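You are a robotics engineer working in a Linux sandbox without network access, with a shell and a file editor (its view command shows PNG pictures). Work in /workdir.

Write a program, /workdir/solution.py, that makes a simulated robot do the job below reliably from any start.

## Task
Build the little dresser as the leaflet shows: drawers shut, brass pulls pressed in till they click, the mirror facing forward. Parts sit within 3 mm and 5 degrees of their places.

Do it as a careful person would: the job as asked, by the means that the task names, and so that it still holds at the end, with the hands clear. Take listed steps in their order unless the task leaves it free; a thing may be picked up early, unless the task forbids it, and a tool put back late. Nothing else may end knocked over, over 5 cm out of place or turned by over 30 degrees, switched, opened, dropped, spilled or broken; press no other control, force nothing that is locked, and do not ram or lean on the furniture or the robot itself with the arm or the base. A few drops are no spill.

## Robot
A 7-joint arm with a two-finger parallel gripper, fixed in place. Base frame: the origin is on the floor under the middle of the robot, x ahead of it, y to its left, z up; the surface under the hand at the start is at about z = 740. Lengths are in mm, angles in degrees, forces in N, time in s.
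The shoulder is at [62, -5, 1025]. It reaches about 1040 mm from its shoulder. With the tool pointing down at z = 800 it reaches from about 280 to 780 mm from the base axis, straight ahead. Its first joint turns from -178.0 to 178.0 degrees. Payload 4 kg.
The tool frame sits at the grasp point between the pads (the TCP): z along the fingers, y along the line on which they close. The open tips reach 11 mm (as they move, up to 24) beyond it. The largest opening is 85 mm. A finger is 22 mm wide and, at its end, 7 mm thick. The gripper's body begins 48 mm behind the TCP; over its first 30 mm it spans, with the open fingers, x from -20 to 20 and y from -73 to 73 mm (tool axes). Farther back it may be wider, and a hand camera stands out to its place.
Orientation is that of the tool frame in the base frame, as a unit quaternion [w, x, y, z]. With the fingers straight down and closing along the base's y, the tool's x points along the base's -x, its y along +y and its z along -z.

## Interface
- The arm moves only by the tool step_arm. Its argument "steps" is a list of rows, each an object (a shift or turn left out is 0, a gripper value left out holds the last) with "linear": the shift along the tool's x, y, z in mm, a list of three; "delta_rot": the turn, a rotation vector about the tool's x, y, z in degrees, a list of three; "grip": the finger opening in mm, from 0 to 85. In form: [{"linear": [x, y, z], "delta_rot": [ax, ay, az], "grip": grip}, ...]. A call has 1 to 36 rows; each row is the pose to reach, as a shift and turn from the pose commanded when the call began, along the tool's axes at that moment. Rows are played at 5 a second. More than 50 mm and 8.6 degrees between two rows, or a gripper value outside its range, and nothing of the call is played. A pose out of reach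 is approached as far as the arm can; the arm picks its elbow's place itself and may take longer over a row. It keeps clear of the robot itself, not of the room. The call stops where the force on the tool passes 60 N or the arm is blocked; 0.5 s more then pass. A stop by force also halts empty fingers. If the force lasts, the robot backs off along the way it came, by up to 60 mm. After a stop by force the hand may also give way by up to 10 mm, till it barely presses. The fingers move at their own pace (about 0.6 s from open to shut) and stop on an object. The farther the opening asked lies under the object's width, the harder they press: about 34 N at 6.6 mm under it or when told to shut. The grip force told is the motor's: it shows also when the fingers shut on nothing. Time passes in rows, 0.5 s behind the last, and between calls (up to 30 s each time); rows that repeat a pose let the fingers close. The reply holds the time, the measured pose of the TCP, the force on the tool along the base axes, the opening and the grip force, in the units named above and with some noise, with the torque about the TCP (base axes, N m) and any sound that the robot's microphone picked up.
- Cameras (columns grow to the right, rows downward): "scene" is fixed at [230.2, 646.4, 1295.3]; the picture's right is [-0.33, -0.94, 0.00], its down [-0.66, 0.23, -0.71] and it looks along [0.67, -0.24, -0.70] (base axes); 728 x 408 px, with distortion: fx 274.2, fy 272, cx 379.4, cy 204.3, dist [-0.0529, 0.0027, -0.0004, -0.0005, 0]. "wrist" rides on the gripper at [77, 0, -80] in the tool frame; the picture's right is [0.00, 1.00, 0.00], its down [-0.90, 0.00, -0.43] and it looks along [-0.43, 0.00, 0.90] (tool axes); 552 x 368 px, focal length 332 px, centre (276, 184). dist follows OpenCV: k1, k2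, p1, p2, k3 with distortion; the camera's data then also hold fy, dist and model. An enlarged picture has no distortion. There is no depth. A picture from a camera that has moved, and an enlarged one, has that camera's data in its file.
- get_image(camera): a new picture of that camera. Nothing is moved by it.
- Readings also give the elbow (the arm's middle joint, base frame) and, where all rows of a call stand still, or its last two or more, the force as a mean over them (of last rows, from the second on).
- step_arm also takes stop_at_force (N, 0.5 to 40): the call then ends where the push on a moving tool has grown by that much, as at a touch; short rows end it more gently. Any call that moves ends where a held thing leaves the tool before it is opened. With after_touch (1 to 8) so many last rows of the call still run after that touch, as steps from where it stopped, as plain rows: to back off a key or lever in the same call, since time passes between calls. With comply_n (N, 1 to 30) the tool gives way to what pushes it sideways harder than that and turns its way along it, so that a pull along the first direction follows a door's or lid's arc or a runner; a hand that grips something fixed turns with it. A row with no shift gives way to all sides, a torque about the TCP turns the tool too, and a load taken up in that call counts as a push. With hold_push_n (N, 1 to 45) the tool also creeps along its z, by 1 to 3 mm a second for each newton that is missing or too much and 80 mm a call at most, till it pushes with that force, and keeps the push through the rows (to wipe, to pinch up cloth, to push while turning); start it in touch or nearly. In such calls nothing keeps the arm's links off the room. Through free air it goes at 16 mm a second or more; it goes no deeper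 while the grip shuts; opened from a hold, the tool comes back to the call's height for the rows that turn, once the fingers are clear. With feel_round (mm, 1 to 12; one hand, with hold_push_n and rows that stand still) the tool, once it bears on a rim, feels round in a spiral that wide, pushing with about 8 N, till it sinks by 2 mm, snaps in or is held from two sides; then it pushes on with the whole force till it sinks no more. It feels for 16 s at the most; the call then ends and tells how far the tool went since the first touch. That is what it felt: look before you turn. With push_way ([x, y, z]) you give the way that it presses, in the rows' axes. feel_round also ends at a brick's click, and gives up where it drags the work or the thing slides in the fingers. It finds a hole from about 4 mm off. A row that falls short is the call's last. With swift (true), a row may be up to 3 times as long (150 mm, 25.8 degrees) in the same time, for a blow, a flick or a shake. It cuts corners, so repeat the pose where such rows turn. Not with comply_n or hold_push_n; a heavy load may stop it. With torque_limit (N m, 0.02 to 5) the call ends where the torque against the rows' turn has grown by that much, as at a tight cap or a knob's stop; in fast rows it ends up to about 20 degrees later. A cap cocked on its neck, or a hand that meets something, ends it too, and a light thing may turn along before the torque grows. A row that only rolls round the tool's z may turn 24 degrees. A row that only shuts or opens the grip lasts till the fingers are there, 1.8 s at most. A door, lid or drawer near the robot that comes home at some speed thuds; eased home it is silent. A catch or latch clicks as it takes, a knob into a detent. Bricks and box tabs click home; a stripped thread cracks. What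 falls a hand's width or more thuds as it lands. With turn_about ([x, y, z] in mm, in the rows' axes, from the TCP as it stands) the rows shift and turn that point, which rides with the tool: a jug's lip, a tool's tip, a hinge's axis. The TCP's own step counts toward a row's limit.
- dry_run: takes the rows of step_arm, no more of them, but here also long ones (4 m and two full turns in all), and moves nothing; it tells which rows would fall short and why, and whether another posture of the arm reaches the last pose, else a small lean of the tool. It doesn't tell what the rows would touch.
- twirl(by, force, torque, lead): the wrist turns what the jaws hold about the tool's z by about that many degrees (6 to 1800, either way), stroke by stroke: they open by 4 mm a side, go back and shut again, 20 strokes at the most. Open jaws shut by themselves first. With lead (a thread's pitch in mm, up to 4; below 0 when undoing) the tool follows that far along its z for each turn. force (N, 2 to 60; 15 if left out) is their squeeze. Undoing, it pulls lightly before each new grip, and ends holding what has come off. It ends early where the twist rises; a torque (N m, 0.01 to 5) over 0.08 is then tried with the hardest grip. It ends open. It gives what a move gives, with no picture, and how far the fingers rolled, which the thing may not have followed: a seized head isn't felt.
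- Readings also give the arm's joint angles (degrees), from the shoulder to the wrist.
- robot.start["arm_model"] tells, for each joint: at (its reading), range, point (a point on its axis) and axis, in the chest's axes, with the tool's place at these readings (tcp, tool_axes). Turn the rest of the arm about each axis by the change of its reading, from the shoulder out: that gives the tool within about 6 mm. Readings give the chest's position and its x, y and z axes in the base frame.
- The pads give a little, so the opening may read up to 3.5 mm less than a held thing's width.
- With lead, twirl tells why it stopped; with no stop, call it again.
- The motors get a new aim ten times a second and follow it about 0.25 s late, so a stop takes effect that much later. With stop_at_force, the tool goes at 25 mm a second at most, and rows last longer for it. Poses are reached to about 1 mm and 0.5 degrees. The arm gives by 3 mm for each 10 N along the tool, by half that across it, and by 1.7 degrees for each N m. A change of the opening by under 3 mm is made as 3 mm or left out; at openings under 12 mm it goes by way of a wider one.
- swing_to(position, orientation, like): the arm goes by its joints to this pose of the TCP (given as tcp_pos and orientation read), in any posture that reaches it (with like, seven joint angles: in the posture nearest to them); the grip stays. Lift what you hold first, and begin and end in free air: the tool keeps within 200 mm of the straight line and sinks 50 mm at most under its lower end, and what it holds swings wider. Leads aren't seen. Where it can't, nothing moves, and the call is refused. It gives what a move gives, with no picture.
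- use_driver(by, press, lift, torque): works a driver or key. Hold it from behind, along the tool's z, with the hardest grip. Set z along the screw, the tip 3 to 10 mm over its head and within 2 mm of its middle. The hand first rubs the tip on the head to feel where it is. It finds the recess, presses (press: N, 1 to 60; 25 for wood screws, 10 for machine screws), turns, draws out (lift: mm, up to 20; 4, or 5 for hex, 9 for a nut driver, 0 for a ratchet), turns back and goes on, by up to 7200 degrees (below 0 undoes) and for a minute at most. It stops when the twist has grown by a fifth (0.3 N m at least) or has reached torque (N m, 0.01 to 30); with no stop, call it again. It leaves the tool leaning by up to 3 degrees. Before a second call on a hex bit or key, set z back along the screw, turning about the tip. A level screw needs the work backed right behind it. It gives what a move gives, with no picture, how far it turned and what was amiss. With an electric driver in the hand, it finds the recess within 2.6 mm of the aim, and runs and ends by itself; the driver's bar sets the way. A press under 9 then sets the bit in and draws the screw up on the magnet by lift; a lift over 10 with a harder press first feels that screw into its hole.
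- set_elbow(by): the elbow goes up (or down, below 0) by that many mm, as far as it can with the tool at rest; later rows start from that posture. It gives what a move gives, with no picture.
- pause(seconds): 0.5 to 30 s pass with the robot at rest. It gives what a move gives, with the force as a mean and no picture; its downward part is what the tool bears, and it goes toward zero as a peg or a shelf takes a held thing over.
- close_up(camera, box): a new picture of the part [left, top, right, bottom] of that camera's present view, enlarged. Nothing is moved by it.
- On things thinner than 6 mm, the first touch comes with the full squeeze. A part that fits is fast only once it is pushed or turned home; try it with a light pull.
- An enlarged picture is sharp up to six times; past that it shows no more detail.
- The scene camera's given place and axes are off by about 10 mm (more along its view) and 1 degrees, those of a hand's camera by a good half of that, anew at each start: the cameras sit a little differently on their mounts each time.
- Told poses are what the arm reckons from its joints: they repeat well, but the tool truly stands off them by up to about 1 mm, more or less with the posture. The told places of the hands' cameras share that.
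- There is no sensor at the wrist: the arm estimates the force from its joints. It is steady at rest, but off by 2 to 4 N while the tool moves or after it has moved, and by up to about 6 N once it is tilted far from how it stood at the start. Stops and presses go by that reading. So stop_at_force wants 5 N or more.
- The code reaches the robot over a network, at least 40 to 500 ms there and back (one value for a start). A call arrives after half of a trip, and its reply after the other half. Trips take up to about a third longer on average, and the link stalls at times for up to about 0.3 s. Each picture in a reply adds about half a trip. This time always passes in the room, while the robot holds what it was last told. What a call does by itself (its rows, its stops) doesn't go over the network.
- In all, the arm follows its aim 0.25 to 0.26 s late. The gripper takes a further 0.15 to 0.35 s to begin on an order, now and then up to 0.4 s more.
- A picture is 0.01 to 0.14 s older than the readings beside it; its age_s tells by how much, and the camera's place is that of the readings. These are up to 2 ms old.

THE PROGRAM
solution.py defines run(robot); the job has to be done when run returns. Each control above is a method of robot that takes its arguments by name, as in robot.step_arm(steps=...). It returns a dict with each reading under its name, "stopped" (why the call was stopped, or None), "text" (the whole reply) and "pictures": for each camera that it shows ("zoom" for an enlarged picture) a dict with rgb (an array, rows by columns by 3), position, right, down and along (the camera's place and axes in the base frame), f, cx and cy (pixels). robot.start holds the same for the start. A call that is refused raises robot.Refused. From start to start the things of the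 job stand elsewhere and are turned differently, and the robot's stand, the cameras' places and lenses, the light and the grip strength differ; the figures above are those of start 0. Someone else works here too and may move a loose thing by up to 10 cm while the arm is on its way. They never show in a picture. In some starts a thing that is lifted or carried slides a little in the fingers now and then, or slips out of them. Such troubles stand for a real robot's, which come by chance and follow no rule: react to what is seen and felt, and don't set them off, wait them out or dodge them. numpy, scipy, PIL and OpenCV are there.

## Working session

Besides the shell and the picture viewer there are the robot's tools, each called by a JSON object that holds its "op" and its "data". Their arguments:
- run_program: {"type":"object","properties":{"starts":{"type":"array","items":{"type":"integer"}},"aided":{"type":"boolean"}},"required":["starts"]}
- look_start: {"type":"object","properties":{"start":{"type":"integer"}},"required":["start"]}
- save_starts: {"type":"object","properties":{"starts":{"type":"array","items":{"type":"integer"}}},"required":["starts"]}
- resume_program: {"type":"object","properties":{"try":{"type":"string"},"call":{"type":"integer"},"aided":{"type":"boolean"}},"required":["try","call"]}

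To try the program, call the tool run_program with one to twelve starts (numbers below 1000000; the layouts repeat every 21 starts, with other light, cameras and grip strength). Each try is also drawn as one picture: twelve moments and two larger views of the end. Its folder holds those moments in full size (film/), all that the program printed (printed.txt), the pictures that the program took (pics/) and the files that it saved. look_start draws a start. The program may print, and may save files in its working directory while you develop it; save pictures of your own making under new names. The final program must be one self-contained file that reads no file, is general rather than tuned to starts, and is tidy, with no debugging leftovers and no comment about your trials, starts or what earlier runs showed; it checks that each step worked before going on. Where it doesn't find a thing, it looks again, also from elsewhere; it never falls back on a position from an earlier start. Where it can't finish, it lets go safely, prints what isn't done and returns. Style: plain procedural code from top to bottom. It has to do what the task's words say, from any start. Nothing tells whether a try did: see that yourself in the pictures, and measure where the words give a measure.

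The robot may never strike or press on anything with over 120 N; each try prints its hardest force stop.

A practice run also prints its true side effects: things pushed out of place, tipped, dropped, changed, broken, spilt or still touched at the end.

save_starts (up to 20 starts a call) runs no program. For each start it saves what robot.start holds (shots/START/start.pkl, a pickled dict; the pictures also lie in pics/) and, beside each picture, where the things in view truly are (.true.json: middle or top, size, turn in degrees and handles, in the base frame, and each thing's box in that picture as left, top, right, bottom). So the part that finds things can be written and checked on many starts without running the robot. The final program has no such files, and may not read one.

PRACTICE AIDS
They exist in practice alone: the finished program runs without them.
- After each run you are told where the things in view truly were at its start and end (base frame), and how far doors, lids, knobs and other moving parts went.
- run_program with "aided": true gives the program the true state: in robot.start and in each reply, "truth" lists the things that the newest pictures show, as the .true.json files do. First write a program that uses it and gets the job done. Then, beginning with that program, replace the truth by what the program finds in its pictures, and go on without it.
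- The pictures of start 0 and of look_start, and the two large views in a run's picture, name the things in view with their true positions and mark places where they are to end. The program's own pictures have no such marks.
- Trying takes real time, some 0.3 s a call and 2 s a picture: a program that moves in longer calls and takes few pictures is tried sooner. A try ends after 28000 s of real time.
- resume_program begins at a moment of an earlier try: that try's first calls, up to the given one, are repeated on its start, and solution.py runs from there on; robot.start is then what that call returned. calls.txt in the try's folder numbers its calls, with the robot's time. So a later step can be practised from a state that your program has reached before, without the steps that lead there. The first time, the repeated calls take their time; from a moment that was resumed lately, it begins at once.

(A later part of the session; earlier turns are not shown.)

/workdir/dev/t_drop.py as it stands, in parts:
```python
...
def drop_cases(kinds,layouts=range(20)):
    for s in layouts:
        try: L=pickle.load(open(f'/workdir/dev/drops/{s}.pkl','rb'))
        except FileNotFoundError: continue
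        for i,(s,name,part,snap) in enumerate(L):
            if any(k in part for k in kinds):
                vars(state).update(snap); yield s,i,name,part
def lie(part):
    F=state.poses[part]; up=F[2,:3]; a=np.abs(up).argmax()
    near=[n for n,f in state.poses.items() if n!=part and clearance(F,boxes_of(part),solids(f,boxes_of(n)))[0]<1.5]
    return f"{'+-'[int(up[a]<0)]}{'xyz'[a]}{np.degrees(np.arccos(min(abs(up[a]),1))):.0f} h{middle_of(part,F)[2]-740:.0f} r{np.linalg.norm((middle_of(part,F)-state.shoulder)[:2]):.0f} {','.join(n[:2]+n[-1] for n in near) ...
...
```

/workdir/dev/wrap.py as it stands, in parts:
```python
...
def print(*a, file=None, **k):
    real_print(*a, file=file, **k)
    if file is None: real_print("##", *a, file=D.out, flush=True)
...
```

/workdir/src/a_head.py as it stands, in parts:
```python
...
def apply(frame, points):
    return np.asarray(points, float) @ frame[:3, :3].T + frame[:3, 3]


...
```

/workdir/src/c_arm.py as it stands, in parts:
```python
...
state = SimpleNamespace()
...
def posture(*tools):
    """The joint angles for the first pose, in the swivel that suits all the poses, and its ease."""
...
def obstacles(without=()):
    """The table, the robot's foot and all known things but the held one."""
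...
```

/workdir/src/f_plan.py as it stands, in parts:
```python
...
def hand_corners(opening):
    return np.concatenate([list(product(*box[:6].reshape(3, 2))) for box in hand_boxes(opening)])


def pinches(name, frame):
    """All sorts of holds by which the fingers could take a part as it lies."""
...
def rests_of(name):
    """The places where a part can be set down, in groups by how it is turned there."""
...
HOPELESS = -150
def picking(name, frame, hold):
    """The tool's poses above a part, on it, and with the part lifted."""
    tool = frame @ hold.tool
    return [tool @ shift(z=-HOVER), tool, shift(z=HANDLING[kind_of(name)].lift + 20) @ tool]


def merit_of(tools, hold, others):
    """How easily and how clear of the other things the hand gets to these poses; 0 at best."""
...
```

```bash
cd /workdir && export OMP_NUM_THREADS=1 OPENBLAS_NUM_THREADS=1 && time (python3 dev/t_drop.py side,mirror,top "range(20)" > dev/o1.txt & python3 dev/t_drop.py post,back "range(20)" > dev/o2.txt; python3 dev/t_drop.py drawer "range(10)" >> dev/o2.txt; wait); cat dev/o1.txt; grep -v back dev/o2.txt; grep back dev/o2.txt | cut -d' ' -f4- | cut -d'|' -f1 | tr '\n' ';'
```

```text
0 17 mirror +y13 h21 r820 rak | NONE-202 3s
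1 1 left side -x4 h28 r551 rak | NONE-283 3s
2 1 left side -x0 h29 r760 rak | NONE-207 3s
2 18 mirror +y0 h25 r799 rak | NONE-309 3s
3 0 right side +x16 h21 r642 rak | NONE-312 2s
4 17 mirror -y0 h25 r716 rak | NONE-329 3s
6 17 mirror +y17 h23 r741 rak | NONE-279 3s
8 0 right side -y30 h53 r543 plh,rak | [-43 w10*] [-70 w10*] [-50 w10*] [-70 w10*] [-50 w10*] [-70 w10*] 17s
9 1 left side -x0 h29 r506 rak | NONE-227 3s
10 0 right side +x25 h33 r611 plh,rak,lee | NONE-213 4s
10 1 left side -x5 h27 r525 plh,rak,top | NONE-200 3s
11 0 right side +x11 h16 r622 rak | NONE-226 2s
12 0 right side +x14 h23 r503 rak | NONE-206 3s
16 1 left side +x0 h29 r566 rak | NONE-209 3s
19 0 right side +x16 h23 r607 rak | NONE-201 3s
19 1 left side +x0 h29 r655 rak | [-49 w47*] [-63 w10*] [-42 w10*] [-62 w10*] [-42 w10*] [-62 w10*] 16s
19 18 mirror +y14 h21 r816 rak | NONE-221 3s
good 105 of 122
0 16 post 2 -x43 h9 r505  | NONE-215 0s
1 15 post 1 +x12 h7 r642  | NONE-251 1s
1 16 post 2 +y36 h9 r497  | NONE-273 1s
3 17 post 2 +x1 h6 r574  | NONE-258 1s
4 15 post 1 +x28 h18 r712 por | NONE-243 1s
4 16 post 2 -y1 h7 r438  | NONE-225 1s
6 16 post 2 +x43 h9 r473  | NONE-205 1s
7 15 post 1 +x16 h8 r713  | NONE-217 1s
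8 16 post 2 -y9 h8 r745  | NONE-233 1s
9 15 post 1 +y35 h9 r731  | NONE-267 1s
9 16 post 2 +y13 h8 r300  | NONE-215 1s
10 15 post 1 -x26 h24 r746 por | NONE-249 1s
10 16 post 2 -x14 h18 r799 por | NONE-204 1s
13 15 post 1 -x13 h7 r429  | NONE-205 1s
13 16 post 2 -x40 h9 r658  | NONE-223 0s
15 16 post 2 -x40 h9 r656  | NONE-216 0s
16 16 post 2 -y44 h9 r559 pur | NONE-203 0s
17 15 post 1 +y1 h7 r740 por | NONE-265 1s
17 16 post 2 -x23 h177 r636 top | NONE-253 3s
18 15 post 1 -x0 h6 r755  | NONE-286 1s
19 15 post 1 +y0 h22 r766 por | NONE-303 1s
19 16 post 2 +x40 h9 r689  | NONE-202 1s
good 26 of 80
good 32 of 32
+z2 h84 r766 rak ;+y0 h24 r504 rak,top ;-y0 h24 r610 rak ;-y0 h24 r698 rak ;-y0 h24 r756 rak ;+y0 h24 r709 rak ;+y0 h24 r694 rak ;-y10 h21 r367 plh ;-y0 h3 r292 plh ;+y0 h24 r556 rak ;-y15 h24 r571 plh,rak ;+y0 h24 r596 rak ;-y0 h24 r605 rak,top ;+y0 h24 r621 rak ;-y8 h24 r684 rak ;-y0 h24 r586 rak,mir ;-y0 h24 r746 rak ;-y0 h24 r665 rak ;+y0 h23 r541 rak,top ;-y0 h24 r606 rak ;+y9 h17 r298 plh ;-y0 h24 r648 rak ;+y20 h54 r466 plh,rie,lee ;+y0 h24 r693 rak ;+y0 h24 r753 rak ;+y0 h24 r484 plh,rak,rie ;-y0 h24 r759 rak ;+y7 h16 r702 plh,rak ;-y0 h24 r699 rak ;+y0 h24 r628 rak,top ;+y0 h24 r693 rak,mir ;-y0 h24 r688 rak,mir ;
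real	5m16.310s
user	7m9.868s
sys	0m1.640s
```

```bash
cd /workdir && export OMP_NUM_THREADS=1 OPENBLAS_NUM_THREADS=1 && cat > dev/t2.py <<'E'
exec(open('dev/t_drop.py').read().split("if __name__")[0])
from collections import Counter
want={(3,17),(4,16),(18,15),(17,15),(8,16),(1,1),(9,1),(16,1),(12,0),(19,0),(3,0),(4,17),(2,18)}
for s,i,name,part in drop_cases(['post','side','mirror'],sorted({w[0] for w in want})):
    if (s,i) not in want: continue
    F=state.poses[part]; others=obstacles(without=[part]); P=pinches(part,F)
    takes=[h for h in P if merit_of(picking(part,F,h),h,others)>HOPELESS]
    c=Counter()
    for g,rests in enumerate(rests_of(part)):
        for h in takes:
            for r in rests:
                tools=picking(part,r.frame,h); lean=np.degrees(np.arccos(-.999*tools[1][2,2]))
                if lean>88: c[g,'lean']+=1; continue
                if apply(tools[1],hand_corners(h.width))[:,2].min()<740.3: c[g,'table']+=1; continue
                if posture(*tools)[1]<1: c[g,'reach']+=1; continue
                c[g,'room' if merit_of(tools,h,others)<HOPELESS else 'ok']+=1
    st='rack' if 'post' not in part else 'post holder'
    print(s,i,part,lie(part),'pinches',dict(Counter(int(h.width) for h in P)),'takes',len(takes),'maxlean',max([round(np.degrees(np.arccos(-.999*(F@h.tool)[2,2]))) for h in takes],default=0),f"stand r{np.linalg.norm((state.poses[st][:3,3]-state.shoulder)[:2]):.0f}",*[f"{k[0]}{k[1]}:{v}" for k,v in sorted(c.items())])
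E
python3 dev/t2.py
```

```text
1 1 left side -x4 h28 r551 rak pinches {76: 7} takes 7 maxlean 22 stand r599 0lean:28 1lean:28 2lean:12 2table:16
2 18 mirror +y0 h25 r799 rak pinches {12: 201} takes 0 maxlean 0 stand r738
3 0 right side +x16 h21 r642 rak pinches {76: 65} takes 18 maxlean 32 stand r728 0lean:36 1lean:36 2lean:12 2table:24
3 17 post 2 +x1 h6 r574  pinches {12: 119} takes 74 maxlean 50 stand r760 0lean:416 0ok:6 0reach:74 0table:96
4 16 post 2 -y1 h7 r438  pinches {} takes 0 maxlean 0 stand r760
4 17 mirror -y0 h25 r716 rak pinches {12: 203} takes 0 maxlean 0 stand r677
8 16 post 2 -y9 h8 r745  pinches {12: 101} takes 0 maxlean 0 stand r705
9 1 left side -x0 h29 r506 rak pinches {} takes 0 maxlean 0 stand r555
12 0 right side +x14 h23 r503 rak pinches {76: 8} takes 8 maxlean 38 stand r573 0lean:16 1lean:16 2table:16
16 1 left side +x0 h29 r566 rak pinches {47: 72} takes 63 maxlean 46 stand r581 0lean:252 1lean:108 1reach:50 1room:62 1table:32 2lean:252
17 15 post 1 +y1 h7 r740 por pinches {12: 102} takes 50 maxlean 59 stand r760 0lean:200
18 15 post 1 -x0 h6 r755  pinches {12: 88} takes 48 maxlean 58 stand r760 0lean:192
19 0 right side +x16 h23 r607 rak pinches {76: 4} takes 4 maxlean 42 stand r689 0lean:8 1lean:8 2table:8
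```

```bash
cd /workdir && export OMP_NUM_THREADS=1 OPENBLAS_NUM_THREADS=1 && time (timeout 560 python3 dev/t_drop.py pull "range(0,20,4)" > dev/o1.txt & timeout 560 python3 dev/t_drop.py pull "range(1,20,4)" > dev/o2.txt; wait); cat dev/o1.txt dev/o2.txt
```

```text
0 9 pull 1 +y0 h11 r546  | NONE-218 3s
0 10 pull 1 +y0 h11 r533  | NONE-316 3s
0 12 pull 2 +y0 h11 r457  | NONE-256 3s
4 11 pull 2 +y0 h11 r712  | NONE-262 4s
4 14 pull 3 +y0 h11 r563  | NONE-240 4s
8 11 pull 2 +y0 h23 r640 pur | NONE-256 5s
8 12 pull 2 +y0 h11 r510  | NONE-282 4s
12 14 pull 3 +y0 h11 r393  | NONE-210 4s
16 11 pull 2 +y0 h23 r583 pur | NONE-585 3s
16 14 pull 3 +y0 h11 r618  | NONE-299 3s
good 20 of 30
1 13 pull 3 +y0 h11 r650  | NONE-242 2s
1 14 pull 3 +y0 h11 r466  | NONE-222 3s
5 9 pull 1 +y0 h11 r606  | NONE-326 3s
5 11 pull 2 +z0 h9 r680 pur | NONE-238 4s
5 13 pull 3 +y0 h11 r589  | NONE-610 4s
9 9 pull 1 +z16 h36 r504  | NONE-313 7s
9 13 pull 3 +y0 h11 r536  | NONE-609 4s
13 9 pull 1 +z0 h8 r650 pur | NONE-232 3s
13 12 pull 2 +y0 h11 r505  | NONE-612 4s
17 12 pull 2 +y0 h11 r498  | NONE-610 4s
good 20 of 30
real	1m35.671s
user	2m59.687s
sys	0m1.421s
```

```bash
cd /workdir; ls; wc -l src/*; cat src/a_head.py src/b_parts.py
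```

```text
dev
pics
runs
shots
solution.py
src
start0
   72 src/a_head.py
  107 src/b_parts.py
  297 src/c_arm.py
  414 src/d_sight.py
  221 src/dd_loose.py
  141 src/e_round.py
  405 src/f_plan.py
  389 src/g_job.py
 2046 total
"""Builds the little dresser from its kit, step by step as the leaflet shows.

Every thing of the kit has a model made of boxes.  The hand camera finds the things by their
colours and measures them by their edges; the same boxes keep the arm's ways clear.
Lengths are in mm, angles in degrees, forces in N.  A pose is a 4x4 matrix.
"""
from copy import deepcopy
from functools import cache
from itertools import product
from types import SimpleNamespace

import cv2
import numpy as np
from scipy.optimize import least_squares
from scipy.spatial.transform import Rotation


class Trouble(Exception):
    """A step could not be done."""


# ---------------------------------------------------------------- poses

def pose(shift=(0, 0, 0), turn=(0, 0, 0)):
    """The pose with this shift and rotation vector."""
    result = np.eye(4)
    result[:3, :3] = cv2.Rodrigues(np.radians(np.asarray(turn, float)))[0]
    result[:3, 3] = shift
    return result


def shift(x=0, y=0, z=0):
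    return pose((x, y, z))


def turn(x=0, y=0, z=0):
    return pose(turn=(x, y, z))


def inverse(frame):
    return np.linalg.inv(frame)


def apply(frame, points):
    return np.asarray(points, float) @ frame[:3, :3].T + frame[:3, 3]


def offset(start, end):
    """The shift and rotation vector, in the axes of `start`, that lead from there to `end`."""
    step = inverse(start) @ end
    return np.r_[step[:3, 3], Rotation.from_matrix(step[:3, :3]).as_rotvec(degrees=True)]


def moved(frame, by):
    return frame @ pose(by[:3], by[3:])


def apart(start, end):
    """The distance and the angle between two poses."""
    by = offset(start, end)
    return np.linalg.norm(by[:3]), np.linalg.norm(by[3:])


def bearing(vector):
    return np.degrees(np.arctan2(vector[1], vector[0]))


def downward(heading=0, lean=0):
    """Fingers down, the camera's side towards `heading`, the tips swung that way by `lean`."""
    return turn(z=heading) @ turn(x=180) @ turn(y=lean)


# ---------------------------------------------------------------- the kit

GREY, GREEN, RED, PALE, PURPLE, BRASS, GLASS = range(7)


def block(x0, x1, y0, y1, z0, z1, colour, holes=()):
    """A box less its holes, as rows of x0, x1, y0, y1, z0, z1 and colour."""
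    boxes = [[*sorted((x0, x1)), *sorted((y0, y1)), z0, z1, colour]]
    for hole in holes:
        hole = np.sort(np.reshape(hole, (3, 2))).ravel()
        rest = []
        for box in boxes:
            if any(hole[i] >= box[i + 1] or hole[i + 1] <= box[i] for i in (0, 2, 4)):
                rest.append(box)
                continue
            for i in (4, 2, 0):
                if hole[i] > box[i]:
                    rest.append(box[:i + 1] + [hole[i]] + box[i + 2:])
                    box[i] = hole[i]
                if hole[i + 1] < box[i + 1]:
                    rest.append(box[:i] + [hole[i + 1]] + box[i + 1:])
                    box[i + 1] = hole[i + 1]
        boxes = rest
    return boxes


def rod(radius, y0, y1, colour):
    """A round rod along y, as a stack of boxes."""
    levels = radius * np.array([-1, -0.82, -0.45, 0.45, 0.82, 1])
    return [[-half, half, y0, y1, low, high, colour] for low, high, half
            in zip(levels, levels[1:], radius * np.array([0.4, 0.77, 1, 0.77, 0.4]))]


def side_panel(inward):
    return (block(-5, 5, -56, 64, 0, 128, RED, [(0, 6 * inward, 50.3, 57.3, -1, 129)])
            + block(-5, 5, -48, 48, -14, 0, RED) + block(-5, 5, -38, 38, 128, 133, RED)
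            + block(-3, 3, -36, 36, 133, 135, RED)
            + block(5 * inward, 12 * inward, -53.5, 47, 37, 42, PALE)
            + block(5 * inward, 12 * inward, -53.5, 47, 79, 84, PALE))


# In a part's own frame x runs along the dresser's width, y to its back and z up.
BOXES = {kind: np.array(boxes, float) for kind, boxes in {
    "plinth": block(-108, 108, -70, 70, -20, 0, GREEN,
                    [(x - 5.5, x + 5.5, -48.5, 48.5, -15, 1) for x in (-90.25, 90.25)]),
    "left side": side_panel(1),
    "right side": side_panel(-1),
    "back": block(-89.5, 89.5, -3, 3, 0, 127, PALE),
    "drawer": block(-93.7, 93.7, -9, 0, 0, 40, RED) + block(-78, 78, 0, 97, 0, 4, PURPLE)
    + block(-84, 84, 0, 103, 0, 32.4, PALE, [(-78, 78, -1, 97, -1, 33)]),
    "top": block(-105.8, 105.8, -69, 69, 0, 20, RED,
                 [(x - 6.5, x + 6.5, 30.5, 43.5, 8, 21) for x in (-70, 70)])
    + block(-43, 43, -11, 11, 20, 36, PURPLE),
    "pull": rod(8, -14, 0, BRASS) + block(-2.7, 2.7, 0, 8, -2.7, 2.7, BRASS),
    "post": block(-4.7, 4.7, -4.7, 4.7, 0, 1.5, RED) + block(-6, 6, -6, 6, 1.5, 78, RED)
    + block(-6, 6, -7.5, 7.5, 78, 98, RED, [(-7, 7, -3.5, 3.5, 84, 99)]),
    "mirror": block(-61, 61, -4, 4, 0, 100, RED, [(-53, 53, -5, -3, 8, 92)])
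    + block(-53, 53, -4, -3, 8, 92, GLASS)
    + block(-79, -61, -3, 3, 56, 68, BRASS) + block(61, 79, -3, 3, 56, 68, BRASS),
    "rack": block(-120, 120, -98, 98, 0, 20, PALE,
                  [(x - half, x + half, -93, 93, 6, 21)
                   for x, half in ((96, 5.85), (32, 5.85), (-32, 4), (-96, 5))]),
    "post holder": block(-45, 45, -20, 20, 0, 16, PALE,
                         [(x - 6.9, x + 6.9, -6.9, 6.9, 4, 17) for x in (-25, 25)]),
    "pull holder": block(-60, 60, -18, 18, 0, 12, PALE,
                         [(x - 8.35, x + 8.35, -12, 3.3, 7, 13) for x in (-40, 0, 40)]),
    "leaflet": block(-210, 210, 0, 12, 0, 297, GREY) + block(50, 148, -1, 0, 18, 83, RED)
    + block(-128, -78, -1, 0, 22, 65, RED) + block(-185, -120, -1, 0, 210, 238, GREEN),
}.items()}

# How the things that stand free rest on the table.
RESTING = {"plinth": shift(z=22), "leaflet": shift(z=7) @ turn(x=-30)}

# Where the parts wait in their stands, and where they go on the plinth.
STOCK = {
    "rack": {"right side": shift(96, -2, 20), "left side": shift(32, -2, 20),
             "back": pose((-32, 0, 6), (0, 0, 90)), "mirror": pose((-96, 0, 6), (0, 0, 90))},
    "post holder": {"post 1": shift(-25, 0, 4), "post 2": shift(25, 0, 4)},
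    "pull holder": {"pull 1": shift(-40, 3, 15), "pull 2": shift(0, 3, 15),
                    "pull 3": shift(40, 3, 15)},
}
LEVELS = (0, 42, 84)
PLACES = {"plinth": np.eye(4), "left side": shift(x=-90.25), "right side": shift(x=90.25),
          "back": shift(y=53.8), "top": shift(z=128), "mirror": shift(0, 37, 164),
          "post 1": shift(-70, 37, 136), "post 2": shift(70, 37, 136),
          **{f"drawer {i + 1}": shift(0, -56, z) for i, z in enumerate(LEVELS)},
          **{f"pull {i + 1}": shift(0, -65, z + 20.6) for i, z in enumerate(LEVELS)}}


def kind_of(name):
    return name.rstrip(" 123")


def boxes_of(name):
    return BOXES[kind_of(name)]


def corners_of(name, frame=np.eye(4)):
    """The corners of a thing's bounding box."""
    boxes = boxes_of(name)
    return apply(frame, list(product(*zip(boxes[:, 0:6:2].min(0), boxes[:, 1:6:2].max(0)))))


def middle_of(name, frame=np.eye(4)):
    return corners_of(name, frame).mean(0)
```

```bash
cd /workdir; cat src/c_arm.py
```

```text
# ---------------------------------------------------------------- the arm and its ways

UPPER_ARM, FOREARM, HAND = 420.8, 314.4, 309.5
LOWEST = np.array([-175, -126, -175, 12, -175, -117, -175])
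HIGHEST = np.array([175, 126, 175, 145, 175, 117, 175])
MAST = np.array([-110, 175])
SWIVELS = np.arange(-80.0, 81, 10)
MOUNT = shift(77, 0, -80) @ turn(y=-25.5) @ turn(z=90)

state = SimpleNamespace()


def begin(robot):
    """Sets up what the program knows at the start."""
    state.robot = robot
    state.reply = robot.start
    state.aim = measured()
    state.opening = 85
    state.shoulder = np.array(robot.start["chest position"]) + (60, 0, 0)
    state.table = 740.0
    state.camera_error = np.eye(4)
    state.unseen = 220
    state.poses = {}
    state.riders = {"plinth": {}, **deepcopy(STOCK)}
    state.stances = {name: np.eye(4) for name in PLACES}
    state.lost = {}
    state.sounds = ""
    state.held = None
    state.random = np.random.default_rng(0)


def measured():
    w, x, y, z = state.reply["orientation"]
    return pose(state.reply["tcp_pos"], Rotation.from_quat((x, y, z, w)).as_rotvec(degrees=True))


def tips(opening):
    """How far the finger tips stand out beyond the TCP."""
    return np.sqrt(57.15 ** 2 - (opening / 2 - 5.5) ** 2) - 32.7


@cache
def hand_boxes(opening):
    pad, tip = opening / 2, tips(opening)
    boxes = (block(-20, 20, -73, 73, -78, tip - 62, GREY) + block(-30, 30, -66, 66, -100, -78, GREY)
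             + block(-38, 38, -38, 38, -160, -100, GREY) + block(-46, 46, -46, 46, -355, -160, GREY)
             + block(0, 88, -46, 46, -170, -128, GREY) + block(-56, -30, -22, 22, -122, -80, GREY))
    for side in (-1, 1):
        boxes += (block(-11, 11, side * pad, side * (pad + 8), tip - 20, tip, GREY)
                  + block(-13.5, 13.5, side * pad, side * (pad + 20), tip - 38, tip - 20, GREY)
                  + block(-19.5, 19.5, side * pad, side * min(pad + 42, 74), tip - 62, tip - 38, GREY))
    return np.array(boxes + block(38, 100, -22, 22, -115, -68, GREY))


def about(axis, angles):
    return Rotation.from_euler(axis, np.reshape(angles, (-1, 1))).as_matrix()


def links(joints):
    """The axes of the upper arm and of the forearm for rows of joint angles."""
    q = np.radians(np.atleast_2d(joints)).T
    upper = about("z", q[0]) @ about("y", q[1])
    return upper, upper @ about("z", -q[2]) @ about("y", q[3])


def tool_at(joints):
    """The tool's poses for rows of joint angles."""
    q = np.radians(np.atleast_2d(joints)).T
    upper, fore = links(joints)
    hand = fore @ about("z", -q[4]) @ about("y", q[5]) @ about("z", np.pi - q[6])
    tools = np.tile(np.eye(4), (len(hand), 1, 1))
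    tools[:, :3, :3] = hand
    tools[:, :3, 3] = state.shoulder + (UPPER_ARM * upper + FOREARM * fore + HAND * hand)[:, :, 2]
    return tools


def off_mast(joints):
    """How far the arm's middle line stays from the mast on the robot's stand."""
    upper, fore = links(joints)
    elbow = UPPER_ARM * upper[:, None, :2, 2]
    shares = np.linspace(0, 1, 9)[:, None]
    line = np.concatenate([shares * elbow, elbow + shares * FOREARM * fore[:, None, :2, 2]], 1)
    return np.linalg.norm(line - MAST, axis=2).min(1)


def joints_for(tool):
    """The joint angles for a pose, a row for each swivel, and their margins to the limits."""
    wrist = tool[:3, 3] - HAND * tool[:3, 2] - state.shoulder
    bend = (wrist @ wrist - UPPER_ARM ** 2 - FOREARM ** 2) / (2 * UPPER_ARM * FOREARM)
    q3 = np.radians(SWIVELS)
    q4 = np.full(len(q3), np.arccos(np.clip(bend, -1, 1)))
    x, y = FOREARM * np.sin(q4) * np.cos(q3), -FOREARM * np.sin(q4) * np.sin(q3)
    z = UPPER_ARM + FOREARM * np.cos(q4)
    out = np.sqrt(np.maximum(x ** 2 + z ** 2 - wrist[2] ** 2, 0))
    q2 = np.arctan2(out, wrist[2]) - np.arctan2(x, z)
    q1 = np.arctan2(wrist[1], wrist[0]) - np.arctan2(y, out)
    shoulder = np.degrees([q1, q2, q3, q4]).T
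    hand = links(shoulder)[1].transpose(0, 2, 1) @ tool[:3, :3]
    q5 = -np.arctan2(hand[:, 1, 2], hand[:, 0, 2])
    q6 = np.arccos(np.clip(hand[:, 2, 2], -1, 1))
    q7 = np.arctan2(hand[:, 2, 1], hand[:, 2, 0])
    joints = np.c_[shoulder, np.degrees([q5, q6, q7]).T]
    margin = np.minimum.reduce([np.minimum(joints - LOWEST, HIGHEST - joints).min(1), joints[:, 5],
                                (out - 100) / 4, (off_mast(joints) - 90) / 2])
    return joints, margin - 30 * max(bend - 1, 0)


def posture(*tools):
    """The joint angles for the first pose, in the swivel that suits all the poses, and its ease."""
    joints, margins = zip(*(joints_for(tool) for tool in tools))
    ease = np.minimum(np.min(margins, 0), 25) - 0.08 * np.abs(SWIVELS)
    ease[np.ptp(joints, axis=0).max(1) > 120] = -99
    best = ease.argmax()
    return joints[0][best], ease[best]


def solids(frames, boxes):
    """The middles, axes and half sizes of the boxes at each of the frames."""
    frames = np.reshape(frames, (-1, 4, 4))
    low, high = boxes[:, 0:6:2], boxes[:, 1:6:2]
    middles = (low + high) / 2 @ frames[:, :3, :3].transpose(0, 2, 1) + frames[:, None, :3, 3]
    return (middles.reshape(-1, 3), np.repeat(frames[:, :3, :3], len(boxes), 0),
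            np.tile((high - low) / 2, (len(frames), 1)))


def joined(*many):
    """Several sets of solids as one."""
    return [np.concatenate(column) for column in zip(*many)]


def obstacles(without=()):
    """The table, the robot's foot and all known things but the held one."""
    fixed = block(*(state.shoulder[[0, 0, 1, 1]] + (-60, 60, -60, 60)), 0, 1090, GREY)
    if "table" not in without:
        fixed += block(-2000, 2000, -2000, 2000, 0, state.table + state.unseen, GREY)
    return joined(solids(np.eye(4), np.array(fixed)),
                  *(solids(frame, boxes_of(name)) for name, frame in state.poses.items()
                    if name != state.held and name not in without))


def clearance(frames, boxes, others):
    """For each frame, how far the boxes stay from the other solids; told up to 40 mm."""
    middle, axes, half = solids(frames, boxes)
    gaps = np.full(len(middle), 40.0)
    local = np.einsum("ijk,jkl->ijl", middle[:, None] - others[0], others[1])
    rough = np.linalg.norm(np.maximum(np.abs(local) - others[2], 0), axis=2)
    i, j = np.nonzero(rough - np.linalg.norm(half, axis=1)[:, None] < 40)
    own = axes[i].transpose(0, 2, 1) @ others[1][j]
    plain = np.broadcast_to(np.eye(3), own.shape)
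    across = np.cross(own[:, :, None], plain[:, None]).reshape(-1, 9, 3)
    across[np.linalg.norm(across, axis=2) < 1e-3] = (0, 0, 1)
    across /= np.linalg.norm(across, axis=2, keepdims=True)
    ways = np.concatenate([own, plain, across], 1)
    room = (np.abs(ways @ local[i, j, :, None]) - np.abs(ways) @ others[2][j, :, None]
            - np.abs(ways @ own.transpose(0, 2, 1)) @ half[i, :, None])
    np.minimum.at(gaps, i, room.max((1, 2)))
    return gaps.reshape(-1, len(boxes)).min(1)


def room_along(tools, others):
    """The clearance of the hand and of what it holds at each of these poses."""
    gaps = clearance(tools, hand_boxes(state.opening), others)
    if state.held:
        gaps = np.minimum(gaps, clearance(tools @ state.grasp, boxes_of(state.held), others))
    return gaps


def lose(name, frame):
    """Notes that a part is missing, and where it last was."""
    state.lost[name] = middle_of(name, frame)
    for table in (state.poses, state.stances, *state.riders.values()):
        table.pop(name, None)


def heed(reply, aim):
    """Takes in the reply to a move; tells whether the move ran to its end."""
    state.reply = reply
    state.sounds += str(reply.get("heard", ""))
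    state.aim = measured() if reply["stopped"] else aim
    if state.held and (reply["gripper_width"] < state.hold.width - 4.5
                       or "left the tool" in str(reply["stopped"])):
        name, state.held = state.held, None
        lose(name, state.aim @ state.grasp)
        raise Trouble(f"the {name} slipped out of the fingers")
    return not reply["stopped"]


def settle():
    heed(state.robot.pause(seconds=0.6), state.aim)


def grip(opening):
    """Opens or shuts the fingers with the tool at rest; tells how wide they stand then."""
    heed(state.robot.step_arm(steps=3 * [{"grip": opening}]), state.aim)
    state.opening = max(opening, state.reply["gripper_width"])
    return state.reply["gripper_width"]


def follow(tools, **options):
    """Moves the tool through these poses, one a row; tells whether nothing stopped it."""
    for first in range(0, len(tools), 33):
        batch = list(tools[first:first + 33])
        steps = [offset(state.aim, tool) for tool in batch + 2 * batch[-1:]]
        rows = [{"linear": list(by[:3]), "delta_rot": list(by[3:])} for by in steps]
        if not heed(state.robot.step_arm(steps=rows, **options), batch[-1]):
            return False
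    return True


def slide(goal, pace=20.0, **options):
    """Moves the tool straight to a pose, `pace` mm a row; tells whether nothing stopped it."""
    by = offset(state.aim, goal)
    count = int(max(np.linalg.norm(by[:3]) / pace, np.linalg.norm(by[3:]) / 4) + 1)
    return follow([moved(state.aim, by * (i + 1) / count) for i in range(count)], **options)


def creep(goal, force, pace=2.0):
    """Moves straight and slowly till the tool is there or meets this force; tells what is left."""
    slide(goal, pace, stop_at_force=force)
    return apart(measured(), goal)[0]


def waypoint(tool, height, reach):
    """The pose raised to a height and drawn in to a reach."""
    result = tool.copy()
    out = tool[:2, 3] - state.shoulder[:2]
    result[:2, 3] -= out * max(1 - reach / np.linalg.norm(out), 0)
    result[2, 3] = max(tool[2, 3], height)
    return result


def route(start, end):
    """Postures that lead from one to the other, as clear of all things as can be."""
    others = obstacles()
    ends = tool_at([start, end])
    gaps = room_along(ends, others)
    routes = [[start, end]]
    for height, reach in product((930, 1000, 1070, 1140, 1210), (800, 600, 500, 420)):
        raised = []
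        for joints, tool in zip((start, end), ends):
            options, margins = joints_for(waypoint(tool, height, reach))
            cost = np.abs(options - joints).max(1) - 3 * np.minimum(margins, 10)
            raised.append([options[cost.argmin()]] if margins[cost.argmin()] > 3 else [])
        routes += [[start, *raised[0], *raised[1], end]] if all(raised) else []
        routes += [[start, *one, end] for one in raised if one]
    routes += [[start, np.r_[(start[0] + end[0]) / 2, 20, 0, 80, 0, 70, (start[6] + end[6]) / 2], end]]
    routes.sort(key=lambda way: np.linalg.norm(np.diff(way, axis=0), axis=1).sum())
    best, best_share = None, 0.1
    for way in routes:
        path = np.concatenate([np.linspace(a, b, int(np.abs(b - a).max() / 2.5) + 3)
                               for a, b in zip(way, way[1:])])
        if off_mast(path).min() < min(88, off_mast(start)[0] - 5):
            continue
        tools = tool_at(path)
        gone = np.linalg.norm(tools[:, None, :3, 3] - ends[:, :3, 3], axis=2)
        need = np.clip((0.7 * gaps + 0.15 * gone).min(1), 3, 35)
        share = (room_along(tools, others) / need).min()
        if share > best_share:
            best, best_share = way, share
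        if share >= 1:
            break
    return best


def swing(tool, joints):
    """Moves to a nearby pose by the joints, or else straight."""
    x, y, z, w = Rotation.from_matrix(tool[:3, :3]).as_quat()
    try:
        reply = state.robot.swing_to(position=list(tool[:3, 3]), orientation=[w, x, y, z],
                                     like=list(joints))
        arrived = heed(reply, tool)
    except state.robot.Refused:
        arrived = slide(tool)
    if not arrived:
        raise Trouble(f"the arm was stopped on its way: {state.reply['stopped']}")


def travel(goal, *later):
    """Takes the tool through free air to a pose, in a posture that also reaches the later ones.

    Tells whether there was a clear way.
    """
    end, ease = posture(goal, *later)
    way = route(np.array(state.reply["joint angles"]), end) if ease > 0 else None
    if way is None:
        return False
    stops = []
    for a, b in zip(way, way[1:]):
        count = int(np.ceil(np.abs((b - a) / (40, 30, 40, 40, 40, 40, 90)).max() - 0.05))
        stops += list(np.linspace(a, b, count + 1)[1:])
    for joints in stops[:-1]:
        swing(tool_at(joints)[0], joints)
    swing(goal, end)
    settle()
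    return True
```

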